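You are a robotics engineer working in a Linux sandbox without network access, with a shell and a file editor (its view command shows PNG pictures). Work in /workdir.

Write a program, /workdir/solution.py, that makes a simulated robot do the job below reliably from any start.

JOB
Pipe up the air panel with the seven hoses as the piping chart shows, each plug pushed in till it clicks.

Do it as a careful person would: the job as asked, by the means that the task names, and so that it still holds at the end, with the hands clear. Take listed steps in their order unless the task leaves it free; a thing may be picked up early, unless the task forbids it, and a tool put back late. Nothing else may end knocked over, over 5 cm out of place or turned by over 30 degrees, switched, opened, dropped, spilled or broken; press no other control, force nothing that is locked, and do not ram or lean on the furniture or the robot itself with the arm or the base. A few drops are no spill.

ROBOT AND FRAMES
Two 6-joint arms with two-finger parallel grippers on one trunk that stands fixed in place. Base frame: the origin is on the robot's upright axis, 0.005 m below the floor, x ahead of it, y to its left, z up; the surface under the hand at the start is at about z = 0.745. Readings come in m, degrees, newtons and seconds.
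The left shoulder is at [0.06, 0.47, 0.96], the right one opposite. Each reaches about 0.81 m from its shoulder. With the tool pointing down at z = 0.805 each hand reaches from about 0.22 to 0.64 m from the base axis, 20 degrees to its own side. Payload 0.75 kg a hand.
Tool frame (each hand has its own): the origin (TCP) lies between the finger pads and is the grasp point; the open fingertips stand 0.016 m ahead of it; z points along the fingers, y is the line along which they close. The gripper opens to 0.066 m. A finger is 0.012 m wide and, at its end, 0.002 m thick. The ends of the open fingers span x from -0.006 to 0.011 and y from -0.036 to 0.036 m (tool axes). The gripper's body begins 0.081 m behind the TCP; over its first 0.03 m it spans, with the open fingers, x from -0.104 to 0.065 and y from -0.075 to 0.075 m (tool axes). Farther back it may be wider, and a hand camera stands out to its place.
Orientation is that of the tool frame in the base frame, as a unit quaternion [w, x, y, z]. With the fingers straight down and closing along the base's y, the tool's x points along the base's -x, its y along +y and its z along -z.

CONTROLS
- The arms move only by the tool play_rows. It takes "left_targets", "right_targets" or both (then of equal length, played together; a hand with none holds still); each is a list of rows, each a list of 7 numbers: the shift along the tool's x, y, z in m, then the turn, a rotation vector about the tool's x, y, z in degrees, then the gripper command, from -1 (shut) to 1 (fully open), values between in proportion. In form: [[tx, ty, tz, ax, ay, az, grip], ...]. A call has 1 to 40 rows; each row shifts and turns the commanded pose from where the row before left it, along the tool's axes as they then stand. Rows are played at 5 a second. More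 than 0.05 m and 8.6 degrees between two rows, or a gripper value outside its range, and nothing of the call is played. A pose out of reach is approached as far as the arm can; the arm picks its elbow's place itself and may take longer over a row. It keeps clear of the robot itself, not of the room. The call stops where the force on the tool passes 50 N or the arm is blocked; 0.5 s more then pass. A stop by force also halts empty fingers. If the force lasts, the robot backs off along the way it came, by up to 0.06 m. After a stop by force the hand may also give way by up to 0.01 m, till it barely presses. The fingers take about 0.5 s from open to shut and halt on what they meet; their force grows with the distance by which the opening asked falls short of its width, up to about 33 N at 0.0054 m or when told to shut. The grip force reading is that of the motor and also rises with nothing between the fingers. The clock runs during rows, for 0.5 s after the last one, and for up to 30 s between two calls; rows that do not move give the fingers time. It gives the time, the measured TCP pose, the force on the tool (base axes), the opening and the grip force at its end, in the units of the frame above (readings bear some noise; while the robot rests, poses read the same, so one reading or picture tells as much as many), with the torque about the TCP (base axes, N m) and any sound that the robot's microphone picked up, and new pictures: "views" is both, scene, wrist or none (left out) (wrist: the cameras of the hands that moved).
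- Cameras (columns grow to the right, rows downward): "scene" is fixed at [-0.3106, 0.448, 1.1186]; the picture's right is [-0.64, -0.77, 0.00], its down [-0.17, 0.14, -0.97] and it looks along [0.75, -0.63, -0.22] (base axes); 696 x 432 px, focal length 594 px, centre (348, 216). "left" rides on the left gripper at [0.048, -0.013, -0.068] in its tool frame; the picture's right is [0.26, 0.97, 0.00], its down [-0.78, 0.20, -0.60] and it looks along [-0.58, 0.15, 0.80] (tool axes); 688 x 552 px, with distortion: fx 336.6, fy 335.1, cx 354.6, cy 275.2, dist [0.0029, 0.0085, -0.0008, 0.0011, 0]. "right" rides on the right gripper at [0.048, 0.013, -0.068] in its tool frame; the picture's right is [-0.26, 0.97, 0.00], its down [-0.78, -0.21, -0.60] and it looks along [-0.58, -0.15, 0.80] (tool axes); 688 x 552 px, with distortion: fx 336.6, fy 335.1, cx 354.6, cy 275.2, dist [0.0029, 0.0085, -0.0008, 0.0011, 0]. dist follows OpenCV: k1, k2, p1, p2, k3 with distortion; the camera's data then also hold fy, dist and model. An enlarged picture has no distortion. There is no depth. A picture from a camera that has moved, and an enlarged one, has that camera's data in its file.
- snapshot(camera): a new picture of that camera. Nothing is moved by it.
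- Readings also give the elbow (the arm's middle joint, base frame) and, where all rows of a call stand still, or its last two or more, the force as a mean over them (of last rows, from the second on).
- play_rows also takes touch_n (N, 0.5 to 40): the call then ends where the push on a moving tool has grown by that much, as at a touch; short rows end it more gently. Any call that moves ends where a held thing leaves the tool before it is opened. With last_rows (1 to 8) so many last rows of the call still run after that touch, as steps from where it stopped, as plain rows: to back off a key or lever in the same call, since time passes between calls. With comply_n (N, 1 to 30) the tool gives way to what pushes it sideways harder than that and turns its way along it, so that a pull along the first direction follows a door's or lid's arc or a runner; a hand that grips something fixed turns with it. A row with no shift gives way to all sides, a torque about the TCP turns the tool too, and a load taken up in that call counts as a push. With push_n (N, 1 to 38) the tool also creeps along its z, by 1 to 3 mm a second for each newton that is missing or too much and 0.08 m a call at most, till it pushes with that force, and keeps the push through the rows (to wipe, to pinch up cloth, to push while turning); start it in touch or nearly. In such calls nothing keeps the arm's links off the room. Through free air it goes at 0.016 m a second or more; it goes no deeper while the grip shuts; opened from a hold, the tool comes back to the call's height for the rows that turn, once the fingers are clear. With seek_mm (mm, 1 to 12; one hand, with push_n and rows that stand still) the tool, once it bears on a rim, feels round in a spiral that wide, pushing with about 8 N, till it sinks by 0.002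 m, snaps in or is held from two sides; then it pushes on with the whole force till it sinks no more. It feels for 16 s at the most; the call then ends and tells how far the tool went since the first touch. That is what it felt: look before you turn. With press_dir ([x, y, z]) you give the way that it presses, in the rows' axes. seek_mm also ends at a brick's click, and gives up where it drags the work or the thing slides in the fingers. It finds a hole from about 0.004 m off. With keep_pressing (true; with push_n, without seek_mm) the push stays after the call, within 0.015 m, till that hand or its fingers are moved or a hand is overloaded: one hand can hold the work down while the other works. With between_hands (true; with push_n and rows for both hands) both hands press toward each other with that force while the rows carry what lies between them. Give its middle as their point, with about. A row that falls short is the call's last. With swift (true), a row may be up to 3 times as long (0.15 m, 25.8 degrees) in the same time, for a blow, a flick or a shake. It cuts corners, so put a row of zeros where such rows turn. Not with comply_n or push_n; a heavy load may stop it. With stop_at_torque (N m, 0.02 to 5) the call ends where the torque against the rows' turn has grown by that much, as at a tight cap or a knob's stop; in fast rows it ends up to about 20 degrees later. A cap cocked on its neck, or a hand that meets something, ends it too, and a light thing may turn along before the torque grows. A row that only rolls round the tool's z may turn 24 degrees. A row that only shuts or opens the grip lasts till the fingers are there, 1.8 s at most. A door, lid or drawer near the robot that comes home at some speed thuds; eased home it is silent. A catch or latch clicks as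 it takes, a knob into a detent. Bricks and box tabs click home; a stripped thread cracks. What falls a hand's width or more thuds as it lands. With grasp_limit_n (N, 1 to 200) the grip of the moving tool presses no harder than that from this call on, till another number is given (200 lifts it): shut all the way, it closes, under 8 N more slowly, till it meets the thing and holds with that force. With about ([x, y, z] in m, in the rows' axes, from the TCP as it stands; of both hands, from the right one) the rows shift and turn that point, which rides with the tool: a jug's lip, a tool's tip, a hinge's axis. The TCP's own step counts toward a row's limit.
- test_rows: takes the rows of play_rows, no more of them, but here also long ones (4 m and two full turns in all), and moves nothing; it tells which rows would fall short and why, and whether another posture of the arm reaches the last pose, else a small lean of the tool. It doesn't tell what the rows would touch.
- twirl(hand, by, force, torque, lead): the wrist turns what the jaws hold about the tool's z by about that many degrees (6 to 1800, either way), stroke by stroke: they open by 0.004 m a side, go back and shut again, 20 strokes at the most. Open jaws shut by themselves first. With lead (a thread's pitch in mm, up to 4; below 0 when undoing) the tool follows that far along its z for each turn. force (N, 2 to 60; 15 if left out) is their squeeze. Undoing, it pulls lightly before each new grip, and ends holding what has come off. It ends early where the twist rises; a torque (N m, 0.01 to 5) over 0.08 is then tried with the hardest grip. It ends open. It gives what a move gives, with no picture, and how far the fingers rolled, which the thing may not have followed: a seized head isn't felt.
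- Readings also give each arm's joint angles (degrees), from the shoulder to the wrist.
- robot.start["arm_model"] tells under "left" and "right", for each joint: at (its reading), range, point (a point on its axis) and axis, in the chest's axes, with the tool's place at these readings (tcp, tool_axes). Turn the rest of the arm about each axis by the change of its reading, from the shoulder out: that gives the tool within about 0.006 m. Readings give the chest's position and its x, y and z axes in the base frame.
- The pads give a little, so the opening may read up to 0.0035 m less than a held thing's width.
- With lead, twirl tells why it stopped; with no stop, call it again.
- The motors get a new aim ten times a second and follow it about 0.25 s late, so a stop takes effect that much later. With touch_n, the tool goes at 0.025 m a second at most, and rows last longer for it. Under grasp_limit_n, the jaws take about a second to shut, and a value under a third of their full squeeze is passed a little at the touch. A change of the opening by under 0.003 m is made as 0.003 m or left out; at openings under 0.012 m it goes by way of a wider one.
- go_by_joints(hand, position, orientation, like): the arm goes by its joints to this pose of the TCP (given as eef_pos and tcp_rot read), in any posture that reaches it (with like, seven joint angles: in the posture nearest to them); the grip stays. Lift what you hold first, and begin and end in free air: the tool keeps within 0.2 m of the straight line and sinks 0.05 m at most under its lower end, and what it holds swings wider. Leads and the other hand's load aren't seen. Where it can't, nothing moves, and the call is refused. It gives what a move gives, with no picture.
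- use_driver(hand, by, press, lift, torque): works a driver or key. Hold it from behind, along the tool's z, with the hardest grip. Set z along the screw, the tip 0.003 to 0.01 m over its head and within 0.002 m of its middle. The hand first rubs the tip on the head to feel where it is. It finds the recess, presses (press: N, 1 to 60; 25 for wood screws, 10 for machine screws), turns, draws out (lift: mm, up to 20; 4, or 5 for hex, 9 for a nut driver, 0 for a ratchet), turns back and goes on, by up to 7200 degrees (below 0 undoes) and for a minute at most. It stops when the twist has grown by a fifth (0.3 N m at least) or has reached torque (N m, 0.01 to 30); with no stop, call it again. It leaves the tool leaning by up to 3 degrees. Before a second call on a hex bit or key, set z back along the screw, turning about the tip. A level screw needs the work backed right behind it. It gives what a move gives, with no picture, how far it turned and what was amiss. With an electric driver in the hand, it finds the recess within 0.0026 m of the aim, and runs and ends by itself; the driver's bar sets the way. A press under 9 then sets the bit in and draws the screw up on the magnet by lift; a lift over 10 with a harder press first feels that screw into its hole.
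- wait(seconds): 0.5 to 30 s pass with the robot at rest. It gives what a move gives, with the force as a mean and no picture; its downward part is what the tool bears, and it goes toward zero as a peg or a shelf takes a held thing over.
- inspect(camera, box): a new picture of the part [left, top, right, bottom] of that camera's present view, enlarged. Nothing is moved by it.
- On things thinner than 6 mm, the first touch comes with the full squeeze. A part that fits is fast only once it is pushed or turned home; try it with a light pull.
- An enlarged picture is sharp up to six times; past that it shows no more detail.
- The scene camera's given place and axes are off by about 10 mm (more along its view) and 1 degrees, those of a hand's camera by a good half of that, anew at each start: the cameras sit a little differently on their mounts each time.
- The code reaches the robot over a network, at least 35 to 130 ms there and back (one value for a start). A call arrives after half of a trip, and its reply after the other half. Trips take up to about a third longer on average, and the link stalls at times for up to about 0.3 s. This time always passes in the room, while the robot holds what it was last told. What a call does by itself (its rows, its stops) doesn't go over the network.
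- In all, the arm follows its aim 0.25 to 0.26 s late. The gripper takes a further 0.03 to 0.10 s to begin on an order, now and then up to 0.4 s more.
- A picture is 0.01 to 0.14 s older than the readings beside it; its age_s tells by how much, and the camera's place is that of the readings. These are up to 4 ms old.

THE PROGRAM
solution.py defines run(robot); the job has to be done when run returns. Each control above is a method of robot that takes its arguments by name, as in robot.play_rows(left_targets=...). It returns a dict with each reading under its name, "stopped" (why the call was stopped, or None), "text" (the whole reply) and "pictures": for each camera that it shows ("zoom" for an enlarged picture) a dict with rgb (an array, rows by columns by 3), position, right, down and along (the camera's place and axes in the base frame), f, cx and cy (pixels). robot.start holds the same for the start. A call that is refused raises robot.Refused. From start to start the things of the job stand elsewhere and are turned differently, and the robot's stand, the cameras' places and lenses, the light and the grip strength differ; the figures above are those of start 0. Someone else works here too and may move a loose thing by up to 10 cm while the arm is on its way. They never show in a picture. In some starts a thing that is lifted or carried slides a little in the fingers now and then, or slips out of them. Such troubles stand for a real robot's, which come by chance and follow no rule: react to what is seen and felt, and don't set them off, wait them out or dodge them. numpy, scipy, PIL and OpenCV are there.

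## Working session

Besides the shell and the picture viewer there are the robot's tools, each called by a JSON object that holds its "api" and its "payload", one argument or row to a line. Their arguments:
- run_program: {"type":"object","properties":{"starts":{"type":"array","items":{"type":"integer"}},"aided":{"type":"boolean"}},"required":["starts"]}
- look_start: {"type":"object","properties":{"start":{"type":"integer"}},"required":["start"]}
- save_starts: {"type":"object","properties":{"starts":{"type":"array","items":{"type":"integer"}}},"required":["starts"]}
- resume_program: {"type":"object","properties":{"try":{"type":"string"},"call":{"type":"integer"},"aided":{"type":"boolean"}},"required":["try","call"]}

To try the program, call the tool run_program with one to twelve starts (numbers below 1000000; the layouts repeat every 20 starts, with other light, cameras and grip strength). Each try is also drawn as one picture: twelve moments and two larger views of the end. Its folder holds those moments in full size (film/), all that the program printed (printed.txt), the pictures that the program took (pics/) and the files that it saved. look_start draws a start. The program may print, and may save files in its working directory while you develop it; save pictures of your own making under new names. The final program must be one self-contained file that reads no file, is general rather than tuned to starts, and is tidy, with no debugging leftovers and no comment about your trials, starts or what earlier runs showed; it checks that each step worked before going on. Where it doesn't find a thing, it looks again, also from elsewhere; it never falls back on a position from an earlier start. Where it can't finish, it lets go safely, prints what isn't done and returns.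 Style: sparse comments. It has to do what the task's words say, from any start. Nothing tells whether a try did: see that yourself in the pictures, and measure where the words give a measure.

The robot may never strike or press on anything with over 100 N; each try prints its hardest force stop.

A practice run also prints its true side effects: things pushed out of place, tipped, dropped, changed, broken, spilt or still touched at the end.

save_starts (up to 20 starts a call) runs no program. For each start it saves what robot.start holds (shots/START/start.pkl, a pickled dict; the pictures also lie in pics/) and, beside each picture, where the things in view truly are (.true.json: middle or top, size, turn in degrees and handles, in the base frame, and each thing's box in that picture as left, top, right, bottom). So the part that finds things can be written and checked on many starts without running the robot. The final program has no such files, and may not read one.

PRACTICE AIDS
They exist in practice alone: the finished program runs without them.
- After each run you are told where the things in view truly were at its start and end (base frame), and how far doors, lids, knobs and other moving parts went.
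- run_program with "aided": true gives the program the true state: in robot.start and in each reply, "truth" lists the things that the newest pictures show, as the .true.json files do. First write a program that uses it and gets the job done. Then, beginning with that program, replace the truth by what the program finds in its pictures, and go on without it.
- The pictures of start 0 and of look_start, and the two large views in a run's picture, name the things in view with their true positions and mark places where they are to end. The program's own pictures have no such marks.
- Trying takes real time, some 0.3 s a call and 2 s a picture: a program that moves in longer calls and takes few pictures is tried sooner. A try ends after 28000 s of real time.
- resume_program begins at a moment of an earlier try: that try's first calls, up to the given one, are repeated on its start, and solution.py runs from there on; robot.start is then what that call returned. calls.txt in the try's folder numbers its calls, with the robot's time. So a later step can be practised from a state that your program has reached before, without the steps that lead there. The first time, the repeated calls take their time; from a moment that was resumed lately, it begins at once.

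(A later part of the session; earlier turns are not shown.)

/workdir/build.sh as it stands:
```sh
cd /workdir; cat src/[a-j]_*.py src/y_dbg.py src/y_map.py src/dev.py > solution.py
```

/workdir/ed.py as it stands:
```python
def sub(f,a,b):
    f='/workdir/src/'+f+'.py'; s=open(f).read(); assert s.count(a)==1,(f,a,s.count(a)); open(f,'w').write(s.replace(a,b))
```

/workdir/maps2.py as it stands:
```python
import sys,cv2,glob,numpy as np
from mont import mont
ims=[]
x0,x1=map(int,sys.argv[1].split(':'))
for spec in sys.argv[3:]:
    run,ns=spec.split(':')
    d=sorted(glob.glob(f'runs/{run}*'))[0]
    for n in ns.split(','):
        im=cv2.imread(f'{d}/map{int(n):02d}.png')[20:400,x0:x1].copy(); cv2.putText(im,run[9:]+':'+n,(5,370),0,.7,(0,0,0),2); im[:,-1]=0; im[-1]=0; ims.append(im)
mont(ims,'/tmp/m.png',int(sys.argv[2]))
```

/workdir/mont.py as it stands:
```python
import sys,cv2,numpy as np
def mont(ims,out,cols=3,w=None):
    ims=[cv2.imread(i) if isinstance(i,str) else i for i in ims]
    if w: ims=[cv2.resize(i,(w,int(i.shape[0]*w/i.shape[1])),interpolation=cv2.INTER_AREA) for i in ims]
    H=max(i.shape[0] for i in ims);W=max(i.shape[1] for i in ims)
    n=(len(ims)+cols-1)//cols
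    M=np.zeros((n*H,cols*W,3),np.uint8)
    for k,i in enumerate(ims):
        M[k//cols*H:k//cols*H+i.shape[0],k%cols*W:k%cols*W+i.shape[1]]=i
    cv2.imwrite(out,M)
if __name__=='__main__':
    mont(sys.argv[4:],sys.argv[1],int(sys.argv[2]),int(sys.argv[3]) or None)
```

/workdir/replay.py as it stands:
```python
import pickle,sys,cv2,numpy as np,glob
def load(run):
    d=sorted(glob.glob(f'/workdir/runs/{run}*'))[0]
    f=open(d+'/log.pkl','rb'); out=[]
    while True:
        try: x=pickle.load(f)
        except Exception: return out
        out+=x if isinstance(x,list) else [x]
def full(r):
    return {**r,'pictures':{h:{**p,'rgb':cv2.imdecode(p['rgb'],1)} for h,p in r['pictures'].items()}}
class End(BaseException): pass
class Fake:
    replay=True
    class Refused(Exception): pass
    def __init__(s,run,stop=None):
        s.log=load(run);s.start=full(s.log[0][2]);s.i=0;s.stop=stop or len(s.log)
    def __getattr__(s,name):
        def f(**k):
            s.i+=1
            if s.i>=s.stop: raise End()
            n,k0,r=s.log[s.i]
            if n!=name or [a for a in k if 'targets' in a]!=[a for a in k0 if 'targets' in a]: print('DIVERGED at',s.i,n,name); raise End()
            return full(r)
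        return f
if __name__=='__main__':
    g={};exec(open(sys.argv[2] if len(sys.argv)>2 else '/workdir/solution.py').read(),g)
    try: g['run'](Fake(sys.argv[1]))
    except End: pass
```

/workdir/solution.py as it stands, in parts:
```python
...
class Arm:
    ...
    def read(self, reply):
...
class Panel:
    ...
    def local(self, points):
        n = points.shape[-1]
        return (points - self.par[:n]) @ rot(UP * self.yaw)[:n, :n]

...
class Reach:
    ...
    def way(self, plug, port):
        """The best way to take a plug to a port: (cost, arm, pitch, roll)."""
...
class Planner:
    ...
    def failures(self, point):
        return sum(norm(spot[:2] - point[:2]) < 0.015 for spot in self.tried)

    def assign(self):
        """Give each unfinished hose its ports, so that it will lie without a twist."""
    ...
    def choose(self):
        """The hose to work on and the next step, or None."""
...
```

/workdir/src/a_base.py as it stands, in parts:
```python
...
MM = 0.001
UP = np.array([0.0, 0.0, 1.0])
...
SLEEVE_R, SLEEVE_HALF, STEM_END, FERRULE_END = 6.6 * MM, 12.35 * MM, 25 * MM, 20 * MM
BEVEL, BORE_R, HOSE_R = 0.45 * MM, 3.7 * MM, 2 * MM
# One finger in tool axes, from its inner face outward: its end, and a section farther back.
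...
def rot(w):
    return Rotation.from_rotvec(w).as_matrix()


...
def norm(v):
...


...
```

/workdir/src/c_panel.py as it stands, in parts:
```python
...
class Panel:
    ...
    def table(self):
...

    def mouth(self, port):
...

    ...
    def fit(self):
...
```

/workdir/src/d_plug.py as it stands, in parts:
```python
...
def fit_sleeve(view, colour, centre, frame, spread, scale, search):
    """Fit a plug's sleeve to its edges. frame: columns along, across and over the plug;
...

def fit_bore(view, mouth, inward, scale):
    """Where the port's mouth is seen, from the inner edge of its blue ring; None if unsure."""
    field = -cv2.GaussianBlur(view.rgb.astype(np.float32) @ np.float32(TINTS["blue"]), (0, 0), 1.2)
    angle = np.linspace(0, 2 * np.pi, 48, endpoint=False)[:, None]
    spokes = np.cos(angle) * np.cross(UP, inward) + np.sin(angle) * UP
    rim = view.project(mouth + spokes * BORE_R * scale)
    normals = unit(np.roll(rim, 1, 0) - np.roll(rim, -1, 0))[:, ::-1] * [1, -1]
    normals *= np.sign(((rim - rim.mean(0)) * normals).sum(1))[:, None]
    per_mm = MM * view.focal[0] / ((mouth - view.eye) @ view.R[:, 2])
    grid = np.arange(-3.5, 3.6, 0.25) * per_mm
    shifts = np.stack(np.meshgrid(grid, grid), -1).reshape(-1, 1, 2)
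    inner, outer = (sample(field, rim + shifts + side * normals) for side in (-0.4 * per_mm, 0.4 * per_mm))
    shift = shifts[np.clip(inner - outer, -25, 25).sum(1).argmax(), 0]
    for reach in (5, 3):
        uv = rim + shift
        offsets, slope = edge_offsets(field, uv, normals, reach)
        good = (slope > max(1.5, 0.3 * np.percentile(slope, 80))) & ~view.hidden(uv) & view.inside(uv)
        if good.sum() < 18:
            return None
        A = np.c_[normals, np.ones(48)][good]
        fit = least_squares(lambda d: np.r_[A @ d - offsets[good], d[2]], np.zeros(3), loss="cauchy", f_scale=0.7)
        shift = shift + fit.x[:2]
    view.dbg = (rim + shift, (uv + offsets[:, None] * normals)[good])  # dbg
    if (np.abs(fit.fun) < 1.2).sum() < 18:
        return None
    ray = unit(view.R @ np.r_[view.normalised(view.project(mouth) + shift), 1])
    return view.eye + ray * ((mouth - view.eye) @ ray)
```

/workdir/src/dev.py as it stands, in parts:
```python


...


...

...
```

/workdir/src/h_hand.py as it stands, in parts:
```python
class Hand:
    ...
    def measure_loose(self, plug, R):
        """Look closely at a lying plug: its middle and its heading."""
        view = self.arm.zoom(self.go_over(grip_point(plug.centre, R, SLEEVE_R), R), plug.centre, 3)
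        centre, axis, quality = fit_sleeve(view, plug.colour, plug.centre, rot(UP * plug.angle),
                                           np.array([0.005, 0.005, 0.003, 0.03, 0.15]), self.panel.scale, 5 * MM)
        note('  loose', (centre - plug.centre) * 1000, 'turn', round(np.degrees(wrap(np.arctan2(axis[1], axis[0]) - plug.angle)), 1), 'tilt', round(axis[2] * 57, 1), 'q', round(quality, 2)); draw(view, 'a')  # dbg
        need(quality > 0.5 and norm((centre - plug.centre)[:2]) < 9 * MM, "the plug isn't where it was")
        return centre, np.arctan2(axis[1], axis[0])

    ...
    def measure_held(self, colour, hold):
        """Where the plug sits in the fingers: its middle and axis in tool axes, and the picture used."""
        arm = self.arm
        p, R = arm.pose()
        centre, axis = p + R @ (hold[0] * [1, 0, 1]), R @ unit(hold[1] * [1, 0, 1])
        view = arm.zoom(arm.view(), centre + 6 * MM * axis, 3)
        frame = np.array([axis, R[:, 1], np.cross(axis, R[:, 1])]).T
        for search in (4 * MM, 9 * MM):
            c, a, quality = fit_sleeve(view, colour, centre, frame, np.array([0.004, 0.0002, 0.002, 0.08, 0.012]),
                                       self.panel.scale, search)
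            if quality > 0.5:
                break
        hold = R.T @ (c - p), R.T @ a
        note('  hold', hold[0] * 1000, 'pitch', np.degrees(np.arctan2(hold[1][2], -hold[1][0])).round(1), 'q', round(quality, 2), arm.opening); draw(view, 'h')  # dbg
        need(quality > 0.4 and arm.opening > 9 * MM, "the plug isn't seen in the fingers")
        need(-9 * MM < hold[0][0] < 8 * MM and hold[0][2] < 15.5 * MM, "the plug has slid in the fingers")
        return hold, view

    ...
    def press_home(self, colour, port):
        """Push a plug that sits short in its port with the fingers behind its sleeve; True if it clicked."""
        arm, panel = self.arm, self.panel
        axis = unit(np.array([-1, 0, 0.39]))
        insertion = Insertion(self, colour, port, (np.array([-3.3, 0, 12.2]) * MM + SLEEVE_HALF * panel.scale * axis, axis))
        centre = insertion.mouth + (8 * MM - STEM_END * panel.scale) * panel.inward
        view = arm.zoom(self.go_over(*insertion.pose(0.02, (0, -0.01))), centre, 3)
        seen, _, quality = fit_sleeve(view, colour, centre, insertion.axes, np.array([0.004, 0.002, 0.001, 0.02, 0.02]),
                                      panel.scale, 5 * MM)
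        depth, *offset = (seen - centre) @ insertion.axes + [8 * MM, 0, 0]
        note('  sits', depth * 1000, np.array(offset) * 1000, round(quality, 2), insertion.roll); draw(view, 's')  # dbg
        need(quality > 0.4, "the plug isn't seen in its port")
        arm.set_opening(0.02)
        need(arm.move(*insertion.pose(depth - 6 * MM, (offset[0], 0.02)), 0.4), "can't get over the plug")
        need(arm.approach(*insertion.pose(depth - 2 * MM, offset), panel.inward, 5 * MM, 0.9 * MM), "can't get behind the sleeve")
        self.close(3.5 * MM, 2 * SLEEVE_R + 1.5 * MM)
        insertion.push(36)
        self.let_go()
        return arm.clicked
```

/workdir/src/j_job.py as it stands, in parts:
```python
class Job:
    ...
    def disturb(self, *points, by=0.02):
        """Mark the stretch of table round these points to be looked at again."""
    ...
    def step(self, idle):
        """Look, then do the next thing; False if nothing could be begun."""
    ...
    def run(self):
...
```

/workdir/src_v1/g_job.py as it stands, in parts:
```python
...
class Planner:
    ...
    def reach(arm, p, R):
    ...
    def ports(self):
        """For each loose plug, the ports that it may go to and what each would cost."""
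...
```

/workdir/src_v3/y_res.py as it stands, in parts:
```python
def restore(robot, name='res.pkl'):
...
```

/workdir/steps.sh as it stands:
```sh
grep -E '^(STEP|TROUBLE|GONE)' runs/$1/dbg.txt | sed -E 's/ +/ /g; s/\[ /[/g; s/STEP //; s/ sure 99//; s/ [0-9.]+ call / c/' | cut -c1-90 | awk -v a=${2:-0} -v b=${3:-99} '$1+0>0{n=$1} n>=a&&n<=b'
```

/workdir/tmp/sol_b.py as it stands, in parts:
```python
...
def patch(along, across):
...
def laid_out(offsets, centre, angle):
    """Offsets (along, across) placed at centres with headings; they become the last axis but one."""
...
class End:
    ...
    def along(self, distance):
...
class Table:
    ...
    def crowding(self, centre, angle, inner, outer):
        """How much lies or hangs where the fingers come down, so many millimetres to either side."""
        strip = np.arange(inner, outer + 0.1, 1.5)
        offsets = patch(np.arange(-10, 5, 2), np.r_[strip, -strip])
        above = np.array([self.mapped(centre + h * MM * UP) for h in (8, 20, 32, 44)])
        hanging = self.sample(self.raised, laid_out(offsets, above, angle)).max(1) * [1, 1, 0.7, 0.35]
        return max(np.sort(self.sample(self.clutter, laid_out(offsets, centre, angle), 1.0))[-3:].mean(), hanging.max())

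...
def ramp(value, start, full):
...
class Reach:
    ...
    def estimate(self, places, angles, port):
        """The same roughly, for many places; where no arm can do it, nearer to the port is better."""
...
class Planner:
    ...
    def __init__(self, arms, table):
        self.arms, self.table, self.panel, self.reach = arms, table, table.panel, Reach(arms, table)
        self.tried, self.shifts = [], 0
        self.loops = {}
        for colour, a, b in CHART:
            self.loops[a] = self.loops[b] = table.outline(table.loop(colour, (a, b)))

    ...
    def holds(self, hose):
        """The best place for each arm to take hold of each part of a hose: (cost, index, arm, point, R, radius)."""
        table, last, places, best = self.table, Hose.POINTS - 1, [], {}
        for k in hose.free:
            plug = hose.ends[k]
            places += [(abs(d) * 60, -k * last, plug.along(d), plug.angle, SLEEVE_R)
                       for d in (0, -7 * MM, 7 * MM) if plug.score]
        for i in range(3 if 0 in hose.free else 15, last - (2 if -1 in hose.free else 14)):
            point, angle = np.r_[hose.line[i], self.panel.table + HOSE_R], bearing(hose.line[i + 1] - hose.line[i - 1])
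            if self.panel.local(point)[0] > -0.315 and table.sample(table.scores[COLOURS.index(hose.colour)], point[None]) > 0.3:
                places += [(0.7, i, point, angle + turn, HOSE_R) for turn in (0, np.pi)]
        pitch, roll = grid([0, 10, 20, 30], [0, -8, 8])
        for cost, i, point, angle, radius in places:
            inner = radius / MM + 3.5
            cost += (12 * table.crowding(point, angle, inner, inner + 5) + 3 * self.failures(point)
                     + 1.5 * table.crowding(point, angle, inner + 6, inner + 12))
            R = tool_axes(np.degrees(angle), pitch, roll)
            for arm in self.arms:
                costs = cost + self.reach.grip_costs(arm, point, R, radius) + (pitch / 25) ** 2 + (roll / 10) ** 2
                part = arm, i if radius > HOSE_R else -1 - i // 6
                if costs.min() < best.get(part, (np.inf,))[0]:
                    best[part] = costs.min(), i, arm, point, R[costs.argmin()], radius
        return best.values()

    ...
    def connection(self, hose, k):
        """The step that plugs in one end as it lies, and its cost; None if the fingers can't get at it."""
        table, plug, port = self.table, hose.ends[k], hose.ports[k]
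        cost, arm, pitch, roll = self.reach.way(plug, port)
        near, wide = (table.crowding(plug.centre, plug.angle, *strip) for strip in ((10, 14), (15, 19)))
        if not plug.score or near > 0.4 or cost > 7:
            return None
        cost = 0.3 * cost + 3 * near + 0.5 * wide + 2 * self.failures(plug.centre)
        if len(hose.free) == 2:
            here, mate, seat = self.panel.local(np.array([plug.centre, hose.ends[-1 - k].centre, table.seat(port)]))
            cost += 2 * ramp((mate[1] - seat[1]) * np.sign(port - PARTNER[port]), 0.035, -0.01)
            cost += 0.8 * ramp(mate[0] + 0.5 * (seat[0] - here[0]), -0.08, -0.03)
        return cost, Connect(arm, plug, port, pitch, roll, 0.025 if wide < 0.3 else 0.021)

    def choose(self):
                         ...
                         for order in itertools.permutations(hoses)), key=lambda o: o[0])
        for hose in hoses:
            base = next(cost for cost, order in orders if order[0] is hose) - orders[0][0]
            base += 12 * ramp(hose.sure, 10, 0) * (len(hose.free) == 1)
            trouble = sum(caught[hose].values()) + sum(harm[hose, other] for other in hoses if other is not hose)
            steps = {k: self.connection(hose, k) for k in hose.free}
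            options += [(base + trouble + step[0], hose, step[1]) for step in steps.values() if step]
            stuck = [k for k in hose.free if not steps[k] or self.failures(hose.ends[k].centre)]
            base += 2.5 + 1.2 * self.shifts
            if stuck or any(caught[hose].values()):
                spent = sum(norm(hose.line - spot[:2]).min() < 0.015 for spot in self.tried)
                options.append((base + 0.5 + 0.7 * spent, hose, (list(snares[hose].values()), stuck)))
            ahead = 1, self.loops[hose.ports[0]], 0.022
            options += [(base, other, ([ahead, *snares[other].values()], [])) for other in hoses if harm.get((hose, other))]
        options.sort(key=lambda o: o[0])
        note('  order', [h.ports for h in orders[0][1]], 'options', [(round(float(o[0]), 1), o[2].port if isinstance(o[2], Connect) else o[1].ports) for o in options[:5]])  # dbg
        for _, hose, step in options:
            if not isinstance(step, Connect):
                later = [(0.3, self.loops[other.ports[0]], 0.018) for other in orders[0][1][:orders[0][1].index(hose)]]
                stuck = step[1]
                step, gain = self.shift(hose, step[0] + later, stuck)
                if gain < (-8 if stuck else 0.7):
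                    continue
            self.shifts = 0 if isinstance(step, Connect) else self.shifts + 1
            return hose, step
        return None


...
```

View /tmp/m.png

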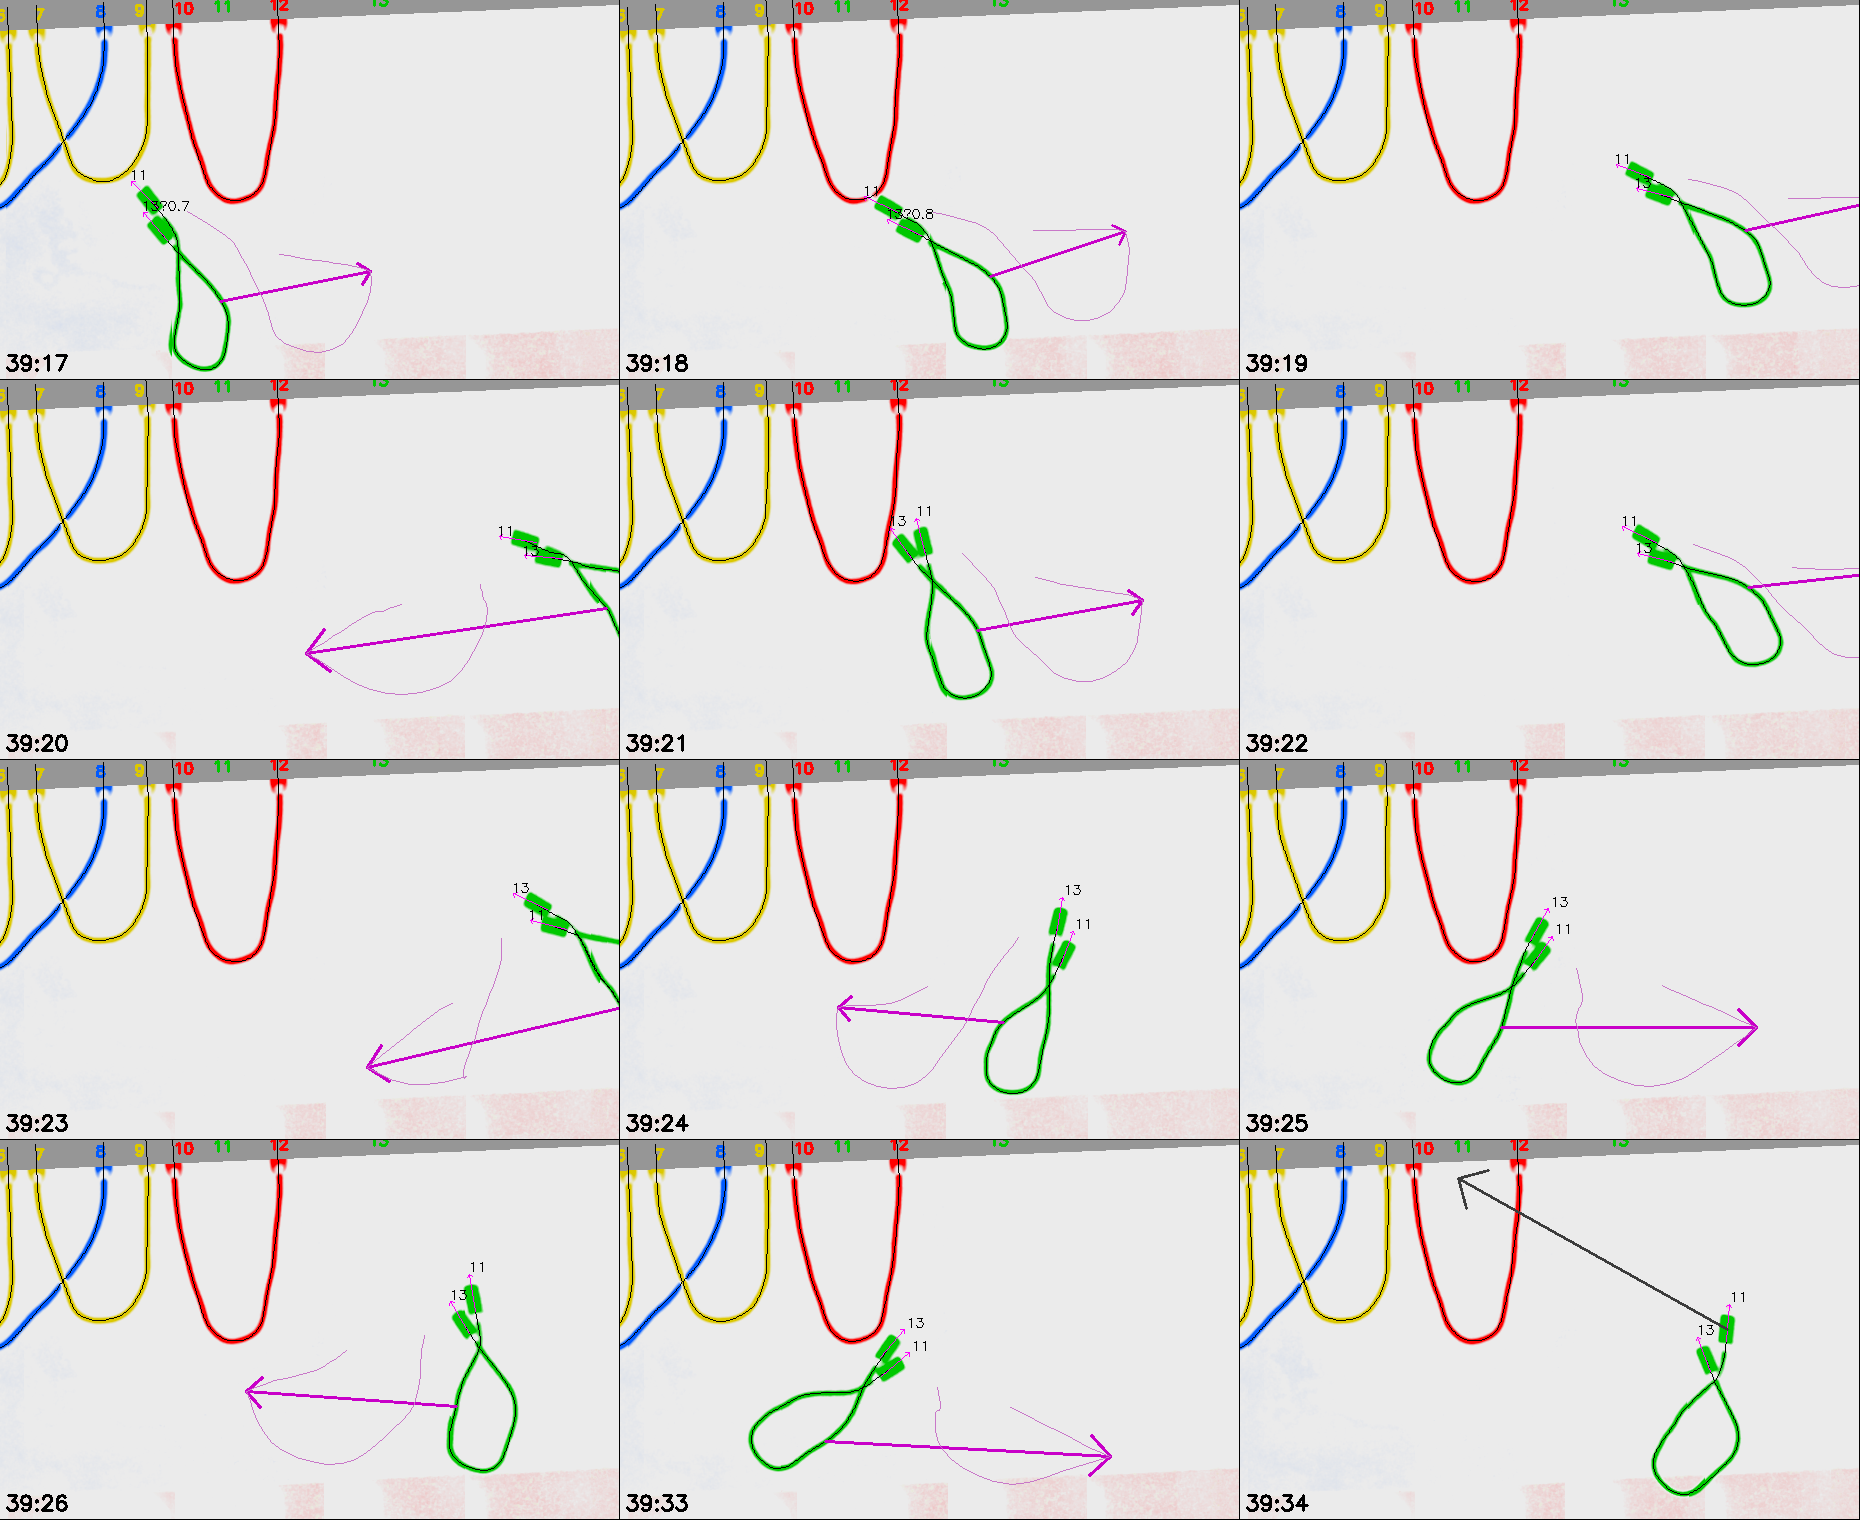

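```bash
cd /workdir && python - <<'E'
from ed import sub
sub('a_base','''BEVEL, BORE_R, HOSE_R = 0.45 * MM, 3.7 * MM, 2 * MM''','''BEVEL, BORE_R, STEM_R, HOSE_R = 0.45 * MM, 3.7 * MM, 3 * MM, 2 * MM''')
sub('g_plan','''            places += [(abs(d) * 60, -k * last, plug.along(d), plug.angle, SLEEVE_R)
                       for d in (0, -7 * MM, 7 * MM) if plug.score]''','''            places += [(0.06 * abs(d), -k * last, plug.along(d * MM), plug.angle, radius)
                       for d, radius in ((0, SLEEVE_R), (-7, SLEEVE_R), (7, SLEEVE_R), (23, STEM_R)) if plug.score]''')
sub('g_plan','''                     + 1.5 * table.crowding(point, angle, inner + 6, inner + 12))''','''                     + 1.5 * table.crowding(point, angle, inner + 6, inner + 12)
                     + 1.5 * self.shifts.count((hose.colour, radius)))''')
sub('g_plan','self.tried, self.shifts = [], 0','self.tried, self.shifts = [], []')
sub('g_plan','base += 2.5 + 1.2 * self.shifts','base += 2.5 + 1.2 * len(self.shifts)')
sub('g_plan','self.shifts = 0 if isinstance(step, Connect) else self.shifts + 1','self.shifts = [] if isinstance(step, Connect) else self.shifts + [(hose.colour, step.radius)]')
sub('g_plan','if not plug.score or near > 0.4 or cost > 7:','if not plug.score or near > max(0.4, 0.1 * len(self.shifts)) or cost > 7:')
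sub('d_plug','''def fit_bore(''','''def find_sleeve(view, colour, centre, frame, spread, scale):
    fits = []
    for search in (4.5 * MM, 2 * MM, 9 * MM):
        fits.append(fit_sleeve(view, colour, centre, frame, np.array(spread), scale, search))
        if fits[-1][2] > 0.8:
            break
    return max(fits, key=lambda fit: fit[2])


def fit_bore(''')
sub('h_hand','''        centre, axis, quality = fit_sleeve(view, plug.colour, plug.centre, rot(UP * plug.angle),
                                           np.array([0.005, 0.005, 0.003, 0.03, 0.15]), self.panel.scale, 5 * MM)''','''        centre, axis, quality = find_sleeve(view, plug.colour, plug.centre, rot(UP * plug.angle),
                                            [0.005, 0.005, 0.003, 0.03, 0.15], self.panel.scale)''')
sub('h_hand','''        for search in (4 * MM, 9 * MM):
            c, a, quality = fit_sleeve(view, colour, centre, frame, np.array([0.004, 0.0002, 0.002, 0.08, 0.012]),
                                       self.panel.scale, search)
            if quality > 0.5:
                break
''','''        c, a, quality = find_sleeve(view, colour, centre, frame, [0.004, 0.0002, 0.002, 0.08, 0.012], self.panel.scale)
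''')
sub('h_hand','''fit_sleeve(view, colour, centre, insertion.axes, np.array([0.004, 0.002, 0.001, 0.02, 0.02]),
                                      panel.scale, 5 * MM)''','''find_sleeve(view, colour, centre, insertion.axes, [0.004, 0.002, 0.001, 0.02, 0.02],
                                       panel.scale)''')
E
cat mkres.py bx.sh src/y_res.py; sed -n 424,428p runs/022_start39/calls.txt | cut -c1-100;  sh steps.sh 022_start35 | grep -E "to (2|4) |\[(2, 4|4, 2)\]"; sh steps.sh 022_start33 | grep red; sh steps.sh 022_start29 | grep -E "shift"
```

```text
"""mkres.py RUN N: state of the run's own program after call N -> res.pkl"""
import sys,types,pickle,glob,os,io,contextlib
sys.path.insert(0,'/workdir')
import replay
d=glob.glob(f'/workdir/runs/{sys.argv[1]}*')[0]
m=types.ModuleType('sol'); sys.modules['sol']=m
os.makedirs('/tmp/rp',exist_ok=True); os.chdir('/tmp/rp')
exec(open(d+'/solution.py').read(),m.__dict__)
try:
    with contextlib.redirect_stdout(io.StringIO()): m.run(replay.Fake(sys.argv[1],int(sys.argv[2])+1))
except replay.End as e:
    tb=e.__traceback__; objs={}
    while tb:
        s=tb.tb_frame.f_locals.get('self')
        if s is not None: objs.setdefault(type(s).__name__,s)
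        tb=tb.tb_next
    for a in objs['Job'].arms: a.robot=None
    objs['Job'].panel.views=[]
    pickle.dump(objs,open('/workdir/'+(sys.argv[3] if len(sys.argv)>3 else 'res.pkl'),'wb')); print(list(objs), m.ROBOT.t)
cd /workdir; cat src/[a-j]_*.py src/y_dbg.py src/y_map.py src/y_res.py src/$1.py src/dev.py > solution.py


def restore(robot, name='res.pkl'):
    import pickle
    class U(pickle.Unpickler):
        def find_class(s, mod, n):
            return globals()[n] if mod == 'sol' else super().find_class(mod, n)
    objs = U(open('/workdir/' + name, 'rb')).load()
    for a in objs['Job'].arms: a.robot = robot
    return objs
424 798.1 s play_rows
425 801.5 s play_rows
426 809.3 s play_rows
427 810.9 s play_rows
428 813.3 s play_rows
5 c140 connect yellow [509. 277.] 0 to 4 left 15 0 sure 79
6 c165 shift yellow [2, 4] left hose [442. 351.] -> [382. 321.] 0.034
7 c177 shift yellow [2, 4] left hose [410. 324.] -> [365. 309.] 0.034
8 c189 shift yellow [2, 4] left hose [412. 348.] -> [367. 318.] 0.034
12 c268 shift yellow [2, 4] left hose [390. 339.] -> [450. 429.] 0.085
13 c281 shift yellow [2, 4] left hose [456. 428.] -> [396. 278.] 0.085
14 c294 connect yellow [371. 287.] -105 to 2 left 15 0 sure 98
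3 c102 connect red [521. -266.] -20 to 10 right 20 0
4 c132 connect red [474. -233.] -65 to 12 right 15 0
1 c37 shift yellow [4, 2] left hose [415. 408.] -> [310. 513.] 0.034
2 c51 shift yellow [2, 4] left hose [424. 395.] -> [424. 530.] 0.034
3 c64 shift blue [8, 3] left hose [394. 215.] -> [304. 125.] 0.034
6 c123 shift blue [1, 0] left hose [298. 323.] -> [313. 188.] 0.034
9 c197 shift blue [1, 0] left hose [276. 249.] -> [231. 129.] 0.034
10 c211 shift blue [1, 0] left plug [316. 160.] -> [361. 25.] 0.085
11 c227 shift blue [1, 0] left hose [315. 65.] -> [300. 5.] 0.034
15 c321 shift blue [3, 8] left hose [305. 134.] -> [275. 434.] 0.034
18 c388 shift yellow [9, 7] left hose [405. 30.] -> [330. 105.] 0.034
19 c403 shift green [13, 11] left hose [470. 34.] -> [320. -56.] 0.085
25 c546 shift red [12, 10] left hose [389. -27.] -> [389. 18.] 0.034
26 c561 shift red [12, 10] right hose [411. -62.] -> [351. -32.] 0.034
```

```bash
cd /workdir && python maps2.py 230:620 5 022_start35:5,6,7,8,9,12,13,14,15; cp /tmp/m.png /tmp/a.png; python maps2.py 620:1050 3 022_start33:3,4,5; python mont.py /tmp/m.png 1 1700 /tmp/a.png /tmp/m.png; (python mkres.py 022_start39 424 res.pkl &  python mkres.py 022_start35 541 res2.pkl; wait)
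```

```text
['Job', 'Arm'] 798.1
['Job', 'Arm'] 1028.5
```

View /tmp/m.png

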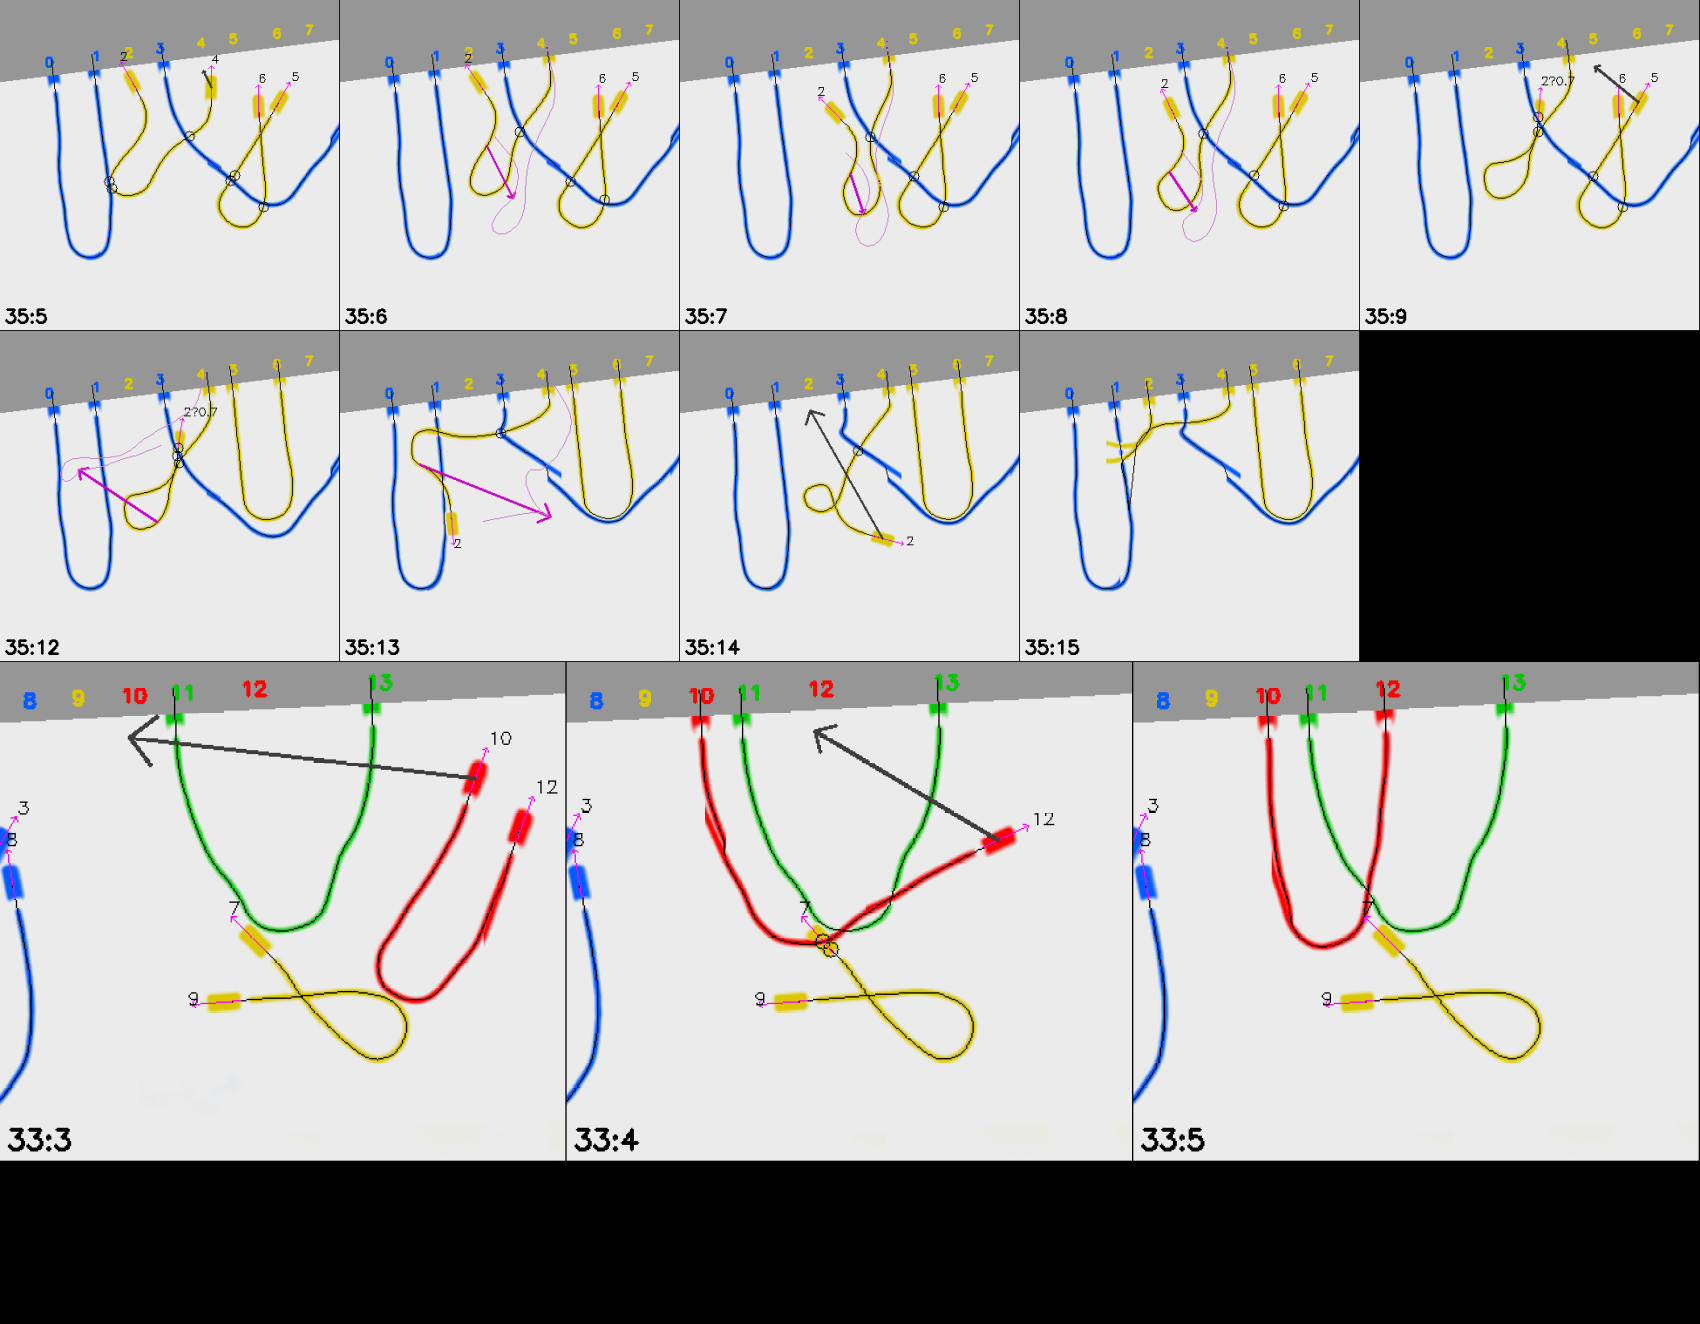

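```bash
cd /workdir && (python mkres.py 022_start35 177 res3.pkl &  python mkres.py 022_start35 189 res4.pkl; wait); sh build.sh; cat > t_why.py <<'E'
import sys,types,pickle,numpy as np
m=types.ModuleType('sol'); sys.modules['sol']=m; exec(open('solution.py').read(),m.__dict__); m.note=print
for f in sys.argv[1:]:
    job=pickle.load(open(f,'rb'))['Job']; P,T=job.planner,job.table; P.shifts=[]
    for h in P.assign():
        if len(h.free)==1:
            k=h.free[0]; plug=h.ends[k]; w=P.reach.way(plug,h.ports[k])
            print(plug.centre,np.degrees(plug.angle),T.panel.local(plug.centre)*1e3,w[0],w[2:],[T.crowding(plug.centre, plug.angle, *s) for s in ((10, 14), (15, 19))],P.failures(plug.centre),list(h.covers.values()))
    P.choose()
E
python t_why.py res3.pkl res4.pkl; grep -B2 -E "^STEP (6|7|8) " runs/022_start35/dbg.txt | cut -c1-200
```

```text
['Job', 'Hand', 'Arm'] 311.6
['Job', 'Hand', 'Arm'] 334.3
[0.48 0.34 0.75] 45.0 [ -70.99 -110.01  -36.42] 0.0 (np.int64(15), np.int64(0)) [np.float64(1.0), np.float64(1.0)] 0 [array([27, 27, 27])]
  order [[2, 4], [5, 6], [9, 7], [11, 13], [12, 10]] options [(3.7, [2, 4]), (8.0, 5), (9.0, [5, 6]), (9.0, [9, 7]), (12.7, 9)]
  consider yellow [2, 4] now 8.7 after 2.1 total 4.0
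[0.48 0.35 0.75] 24.999999999999996 [ -66.52 -106.54  -36.42] 0.0 (np.int64(15), np.int64(0)) [np.float64(0.5914970993995666), np.float64(1.0)] 0 [array([27, 27, 27, 27])]
  order [[2, 4], [5, 6], [9, 7], [11, 13], [12, 10]] options [(4.4, [2, 4]), (7.9, 5), (9.0, [5, 6]), (9.0, [9, 7]), (12.7, 9)]
  consider yellow [2, 4] now 8.5 after 1.0 total 2.1
  order [[2, 4], [6, 5], [9, 7], [11, 13], [12, 10]] options [(3.0, [2, 4]), (7.6, 5), (9.0, [6, 5]), (9.0, [9, 7]), (12.7, 9)]
  consider yellow [2, 4] now 11.9 after 0.8 total 2.2
STEP 6 288 call 165 shift yellow [2, 4] left hose [442. 351.] -> [382. 321.] 0.034
--
  order [[2, 4], [5, 6], [9, 7], [11, 13], [12, 10]] options [(4.2, [2, 4]), (8.0, 5), (10.2, [5, 6]), (10.2, [9, 7]), (12.7, 9)]
  consider yellow [2, 4] now 8.7 after 0.8 total 2.1
STEP 7 312 call 177 shift yellow [2, 4] left hose [410. 324.] -> [365. 309.] 0.034
--
  order [[2, 4], [5, 6], [9, 7], [11, 13], [12, 10]] options [(6.1, [2, 4]), (7.9, 5), (11.4, [5, 6]), (11.4, [9, 7]), (12.7, 9)]
  consider yellow [2, 4] now 8.5 after 0.9 total 2.5
STEP 8 334 call 189 shift yellow [2, 4] left hose [412. 348.] -> [367. 318.] 0.034
```

```bash
cd /workdir && python - <<'E'
from ed import sub
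sub('f_table','''        offsets = patch(np.arange(-10, 5, 2), np.r_[strip, -strip])
''','''        offsets, nearer = (patch(np.arange(-10, 5, 2), np.r_[side, -side]) for side in (strip, strip - 4))
''')
sub('f_table','laid_out(offsets, above, angle)','laid_out(nearer, above, angle)')
sub('g_plan','near > max(0.4, 0.1 * len(self.shifts))','near > max(0.4, 0.2 + 0.1 * len(self.shifts))')
E
cat > src/z_e2.py <<'E'


def main(robot):
    job = restore(robot, 'res.pkl' if robot.start['time_s'] < 900 else 'res2.pkl')['Job']
    job.planner.shifts = []
    job.disturb(job.panel.mouth(0), job.panel.mouth(13))
    job.run()
    print(job.clicked)
E
sh bx.sh z_e2
```

```text
(no output)
```

{"api": "resume_program", "payload": {
  "try": "022_start39",
  "call": 424
}}

```text
start 39: the program ran to its end; ended at 1054 s after 129 calls; force stops 0; side effects: none; picture: runs/023_start39/film.png
truly, at the start (base frame, m): blue hose middle [0.444, 0.121, 0.746]; blue plug middle [0.563, 0.115, 0.75], turned -105.0 degrees; blue plug middle [0.551, 0.069, 0.75], turned -105.0 degrees; blue hose middle [0.416, 0.284, 0.746]; blue plug middle [0.515, 0.342, 0.75], turned -80.0 degrees; blue plug middle [0.542, 0.283, 0.75], turned -78.0 degrees; yellow hose middle [0.422, 0.405, 0.746]; yellow plug middle [0.509, 0.466, 0.75], turned -66.0 degrees; yellow plug middle [0.511, 0.37, 0.75], turned -85.0 degrees; yellow hose middle [0.374, -0.087, 0.746]; yellow plug middle [0.482, -0.063, 0.75], turned -86.0 degrees; yellow plug middle [0.439, -0.142, 0.75], turned -112.0 degrees; yellow hose middle [0.385, 0.184, 0.746]; yellow plug middle [0.473, 0.188, 0.75], turned -96.0 degrees; yellow plug middle [0.476, 0.16, 0.75], turned -97.0 degrees; red hose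 middle [0.471, -0.24, 0.746]
truly, at the end (base frame, m): blue hose middle [0.468, 0.158, 0.758]; blue plug middle [0.562, 0.283, 0.774], turned -88.0 degrees; blue plug middle [0.57, 0.042, 0.774], turned -89.0 degrees; blue hose middle [0.443, 0.387, 0.759]; blue plug middle [0.558, 0.418, 0.774], turned -88.0 degrees; blue plug middle [0.559, 0.361, 0.774], turned -88.0 degrees; yellow hose middle [0.474, 0.276, 0.759]; yellow plug middle [0.56, 0.322, 0.774], turned -88.0 degrees; yellow plug middle [0.563, 0.233, 0.774], turned -89.0 degrees; yellow hose middle [0.481, 0.045, 0.764]; yellow plug middle [0.567, 0.103, 0.774], turned -88.0 degrees; yellow plug middle [0.571, 0.003, 0.774], turned -88.0 degrees; yellow hose middle [0.476, 0.165, 0.761]; yellow plug middle [0.565, 0.194, 0.774], turned -88.0 degrees; yellow plug middle [0.567, 0.141, 0.774], turned -88.0 degrees; red hose middle [0.475, -0.085, 0.76]
{0, 1, 2, 3, 4, 5, 6, 7, 8, 9, 10, 11, 12, 13}
```

```bash
cd /workdir && sh steps.sh 023_start39; grep -E "width|loose" runs/023_start39/dbg.txt | cut -c1-120| head; python maps2.py 560:1180 3 023_start39:1,2,3,4,5,6
```

```text
1 c7 shift green [11, 13] right hose [309. -71.] -> [339. -221.] 0.034
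2 c23 shift green [11, 13] right hose [335. -218.] -> [380. -353.] 0.034
3 c39 shift green [11, 13] right hose [378. -351.] -> [408. -486.] 0.034
4 c53 connect green [433. -396.] 75 to 13 right 15 0
5 c79 shift green [11, 13] right hose [501. -202.] -> [471. -382.] 0.034
6 c95 connect green [547. -376.] -20 to 11 right 15 0
  hose 0.5 0.83   down [-0.38  0.66  1.13]   down [-0.38  0.87  1.13]   width 0.0022 26.6
  hose 0.0 0.84   down [-0.19  0.81  0.5 ]   down [-0.2   0.83  0.51]   width 0.0022 26.7
  hose 0.0 0.84   down [-1.79 -0.46  0.15]   down [-1.37 -0.67  0.04]   width 0.0022 27.0
  loose [-1.68  1.41  0.27] turn 2.3 tilt 0.6 q 0.86
  down [-0.38 -0.14  0.02]   width 0.0138 27.0
  hose 0.5 0.82   down [-0.85  0.05  0.28]   down [-0.55  0.35  0.2 ]   width 0.0022 26.7
  loose [-4.43 -0.27  0.71] turn 3.6 tilt 3.6 q 0.93
  down [-1.26 -1.04 -0.57]   width 0.0122 26.8
```

View /tmp/m.png

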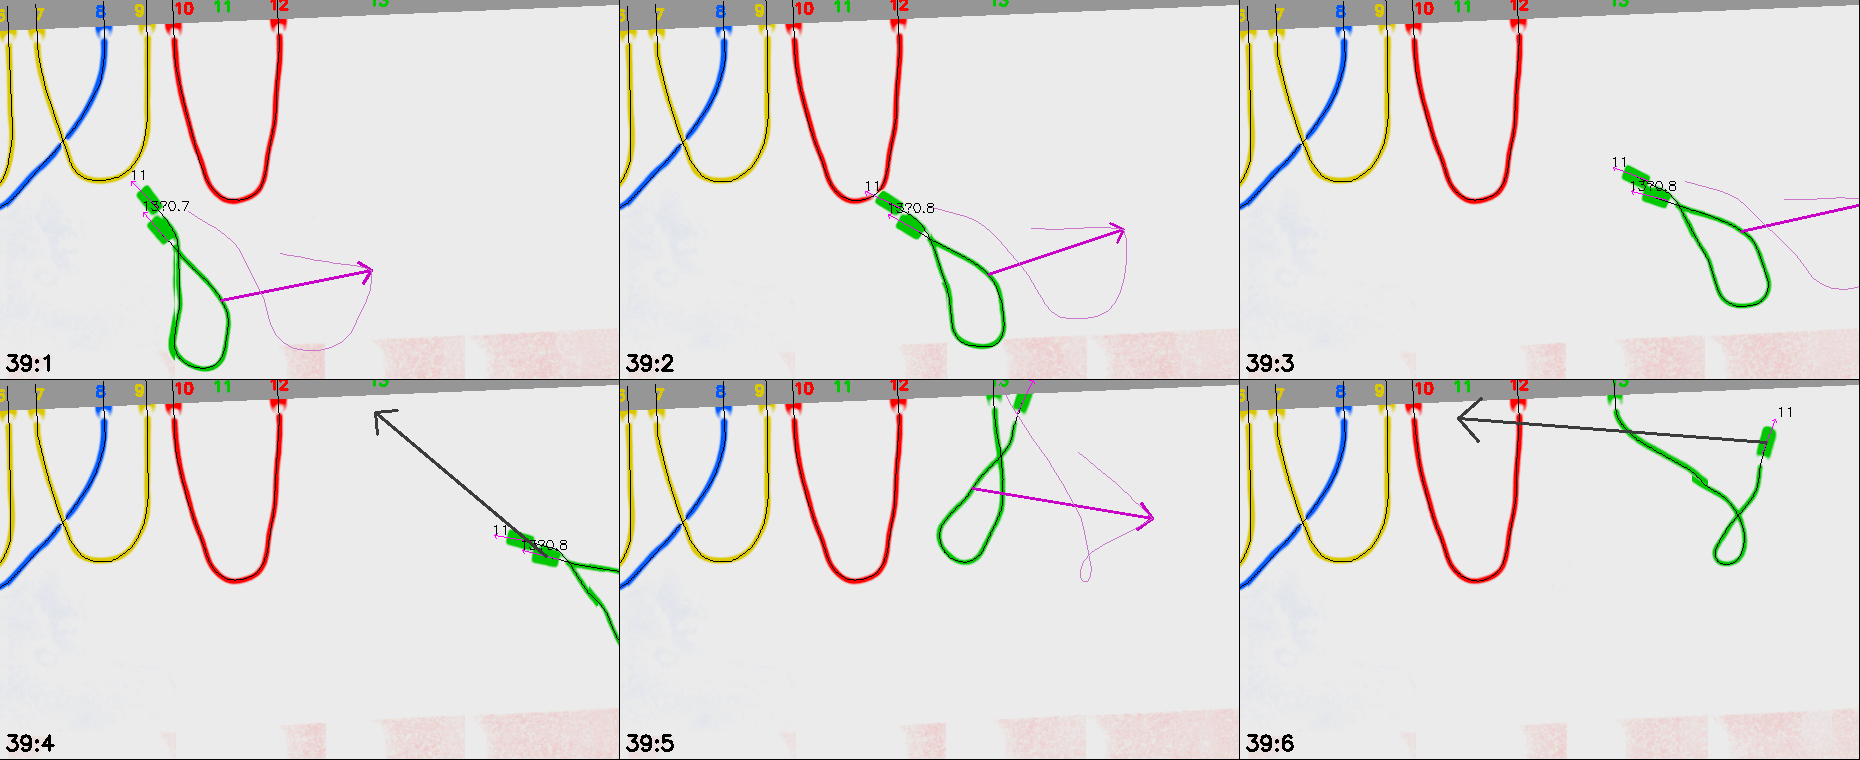

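```bash
cd /workdir && python - <<'E'
from ed import sub
sub('g_plan','''                    + self.reach.estimate(place, angles[k], hose.ports[k])
                    + 5 * (k in stuck) * ramp(norm(place - hose.line[k]), 0.04, 0.01))
        return cost''','''                    + self.reach.estimate(place, angles[k], hose.ports[k]))
        if stuck:
            cost = cost + 5 * ramp(norm(lines[:, stuck] - hose.line[stuck]).max(1), 0.04, 0.01)
        return cost''')
E
sh bx.sh z_e2
```

```text
(no output)
```

{"api": "resume_program", "payload": {
  "try": "022_start39",
  "call": 424
}}

```text
start 39: the program ran to its end; ended at 1002 s after 103 calls; force stops 0; side effects: none; picture: runs/024_start39/film.png
truly, at the start (base frame, m): blue hose middle [0.444, 0.121, 0.746]; blue plug middle [0.563, 0.115, 0.75], turned -105.0 degrees; blue plug middle [0.551, 0.069, 0.75], turned -105.0 degrees; blue hose middle [0.416, 0.284, 0.746]; blue plug middle [0.515, 0.342, 0.75], turned -80.0 degrees; blue plug middle [0.542, 0.283, 0.75], turned -78.0 degrees; yellow hose middle [0.422, 0.405, 0.746]; yellow plug middle [0.509, 0.466, 0.75], turned -66.0 degrees; yellow plug middle [0.511, 0.37, 0.75], turned -85.0 degrees; yellow hose middle [0.374, -0.087, 0.746]; yellow plug middle [0.482, -0.063, 0.75], turned -86.0 degrees; yellow plug middle [0.439, -0.142, 0.75], turned -112.0 degrees; yellow hose middle [0.385, 0.184, 0.746]; yellow plug middle [0.473, 0.188, 0.75], turned -96.0 degrees; yellow plug middle [0.476, 0.16, 0.75], turned -97.0 degrees; red hose middle [0.471, -0.24, 0.746]
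truly, at the end (base frame, m): blue hose middle [0.468, 0.158, 0.758]; blue plug middle [0.562, 0.283, 0.774], turned -88.0 degrees; blue plug middle [0.57, 0.042, 0.774], turned -89.0 degrees; blue hose middle [0.443, 0.387, 0.759]; blue plug middle [0.558, 0.418, 0.774], turned -88.0 degrees; blue plug middle [0.559, 0.361, 0.774], turned -88.0 degrees; yellow hose middle [0.474, 0.276, 0.759]; yellow plug middle [0.56, 0.322, 0.774], turned -88.0 degrees; yellow plug middle [0.563, 0.233, 0.774], turned -89.0 degrees; yellow hose middle [0.481, 0.045, 0.764]; yellow plug middle [0.567, 0.103, 0.774], turned -88.0 degrees; yellow plug middle [0.571, 0.003, 0.774], turned -88.0 degrees; yellow hose middle [0.476, 0.165, 0.761]; yellow plug middle [0.565, 0.194, 0.774], turned -88.0 degrees; yellow plug middle [0.567, 0.141, 0.774], turned -88.0 degrees; red hose middle [0.475, -0.088, 0.761]
{0, 1, 2, 3, 4, 5, 6, 7, 8, 9, 10, 11, 12, 13}
```

```bash
cd /workdir && sh steps.sh 024_start39; grep -E "width|loose|consider" runs/024_start39/dbg.txt | cut -c1-120| head -12; python maps2.py 560:1180 3 024_start39:$(ls runs/024_start39/map*.png | sed 's/.*map//; s/.png//' | head -6 | paste -sd,)
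```

```text
1 c7 shift green [11, 13] right hose [309. -71.] -> [354. -191.] 0.034
2 c22 connect green [411. -120.] 50 to 13 right 15 0
3 c57 shift green [11, 13] right hose [400. -243.] -> [430. -318.] 0.034
4 c72 connect green [420. -159.] 130 to 11 right 15 0
  consider green [11, 13] now 11.2 after 0.4 total 2.3
  hose 0.5 0.85   down [-1.36 -1.09  1.43]   down [-1.36 -0.8   1.45]   width 0.0022 27.3
  loose [-0.86  0.52  0.31] turn 1.9 tilt 1.3 q 0.93
  down [-0.52 -1.36 -0.05]   width 0.0122 26.5
  consider green [11, 13] now 9.4 after 0.8 total 1.7
  hose 1.0 0.82   down [-1.1   0.26  0.61]   down [-0.83  0.46  0.51]   width 0.0026 27.6
  loose [-2.17  3.13  0.06] turn -5.8 tilt 1.7 q 0.91
  down [-1.76 -0.34  0.23]   width 0.0122 27.0
```

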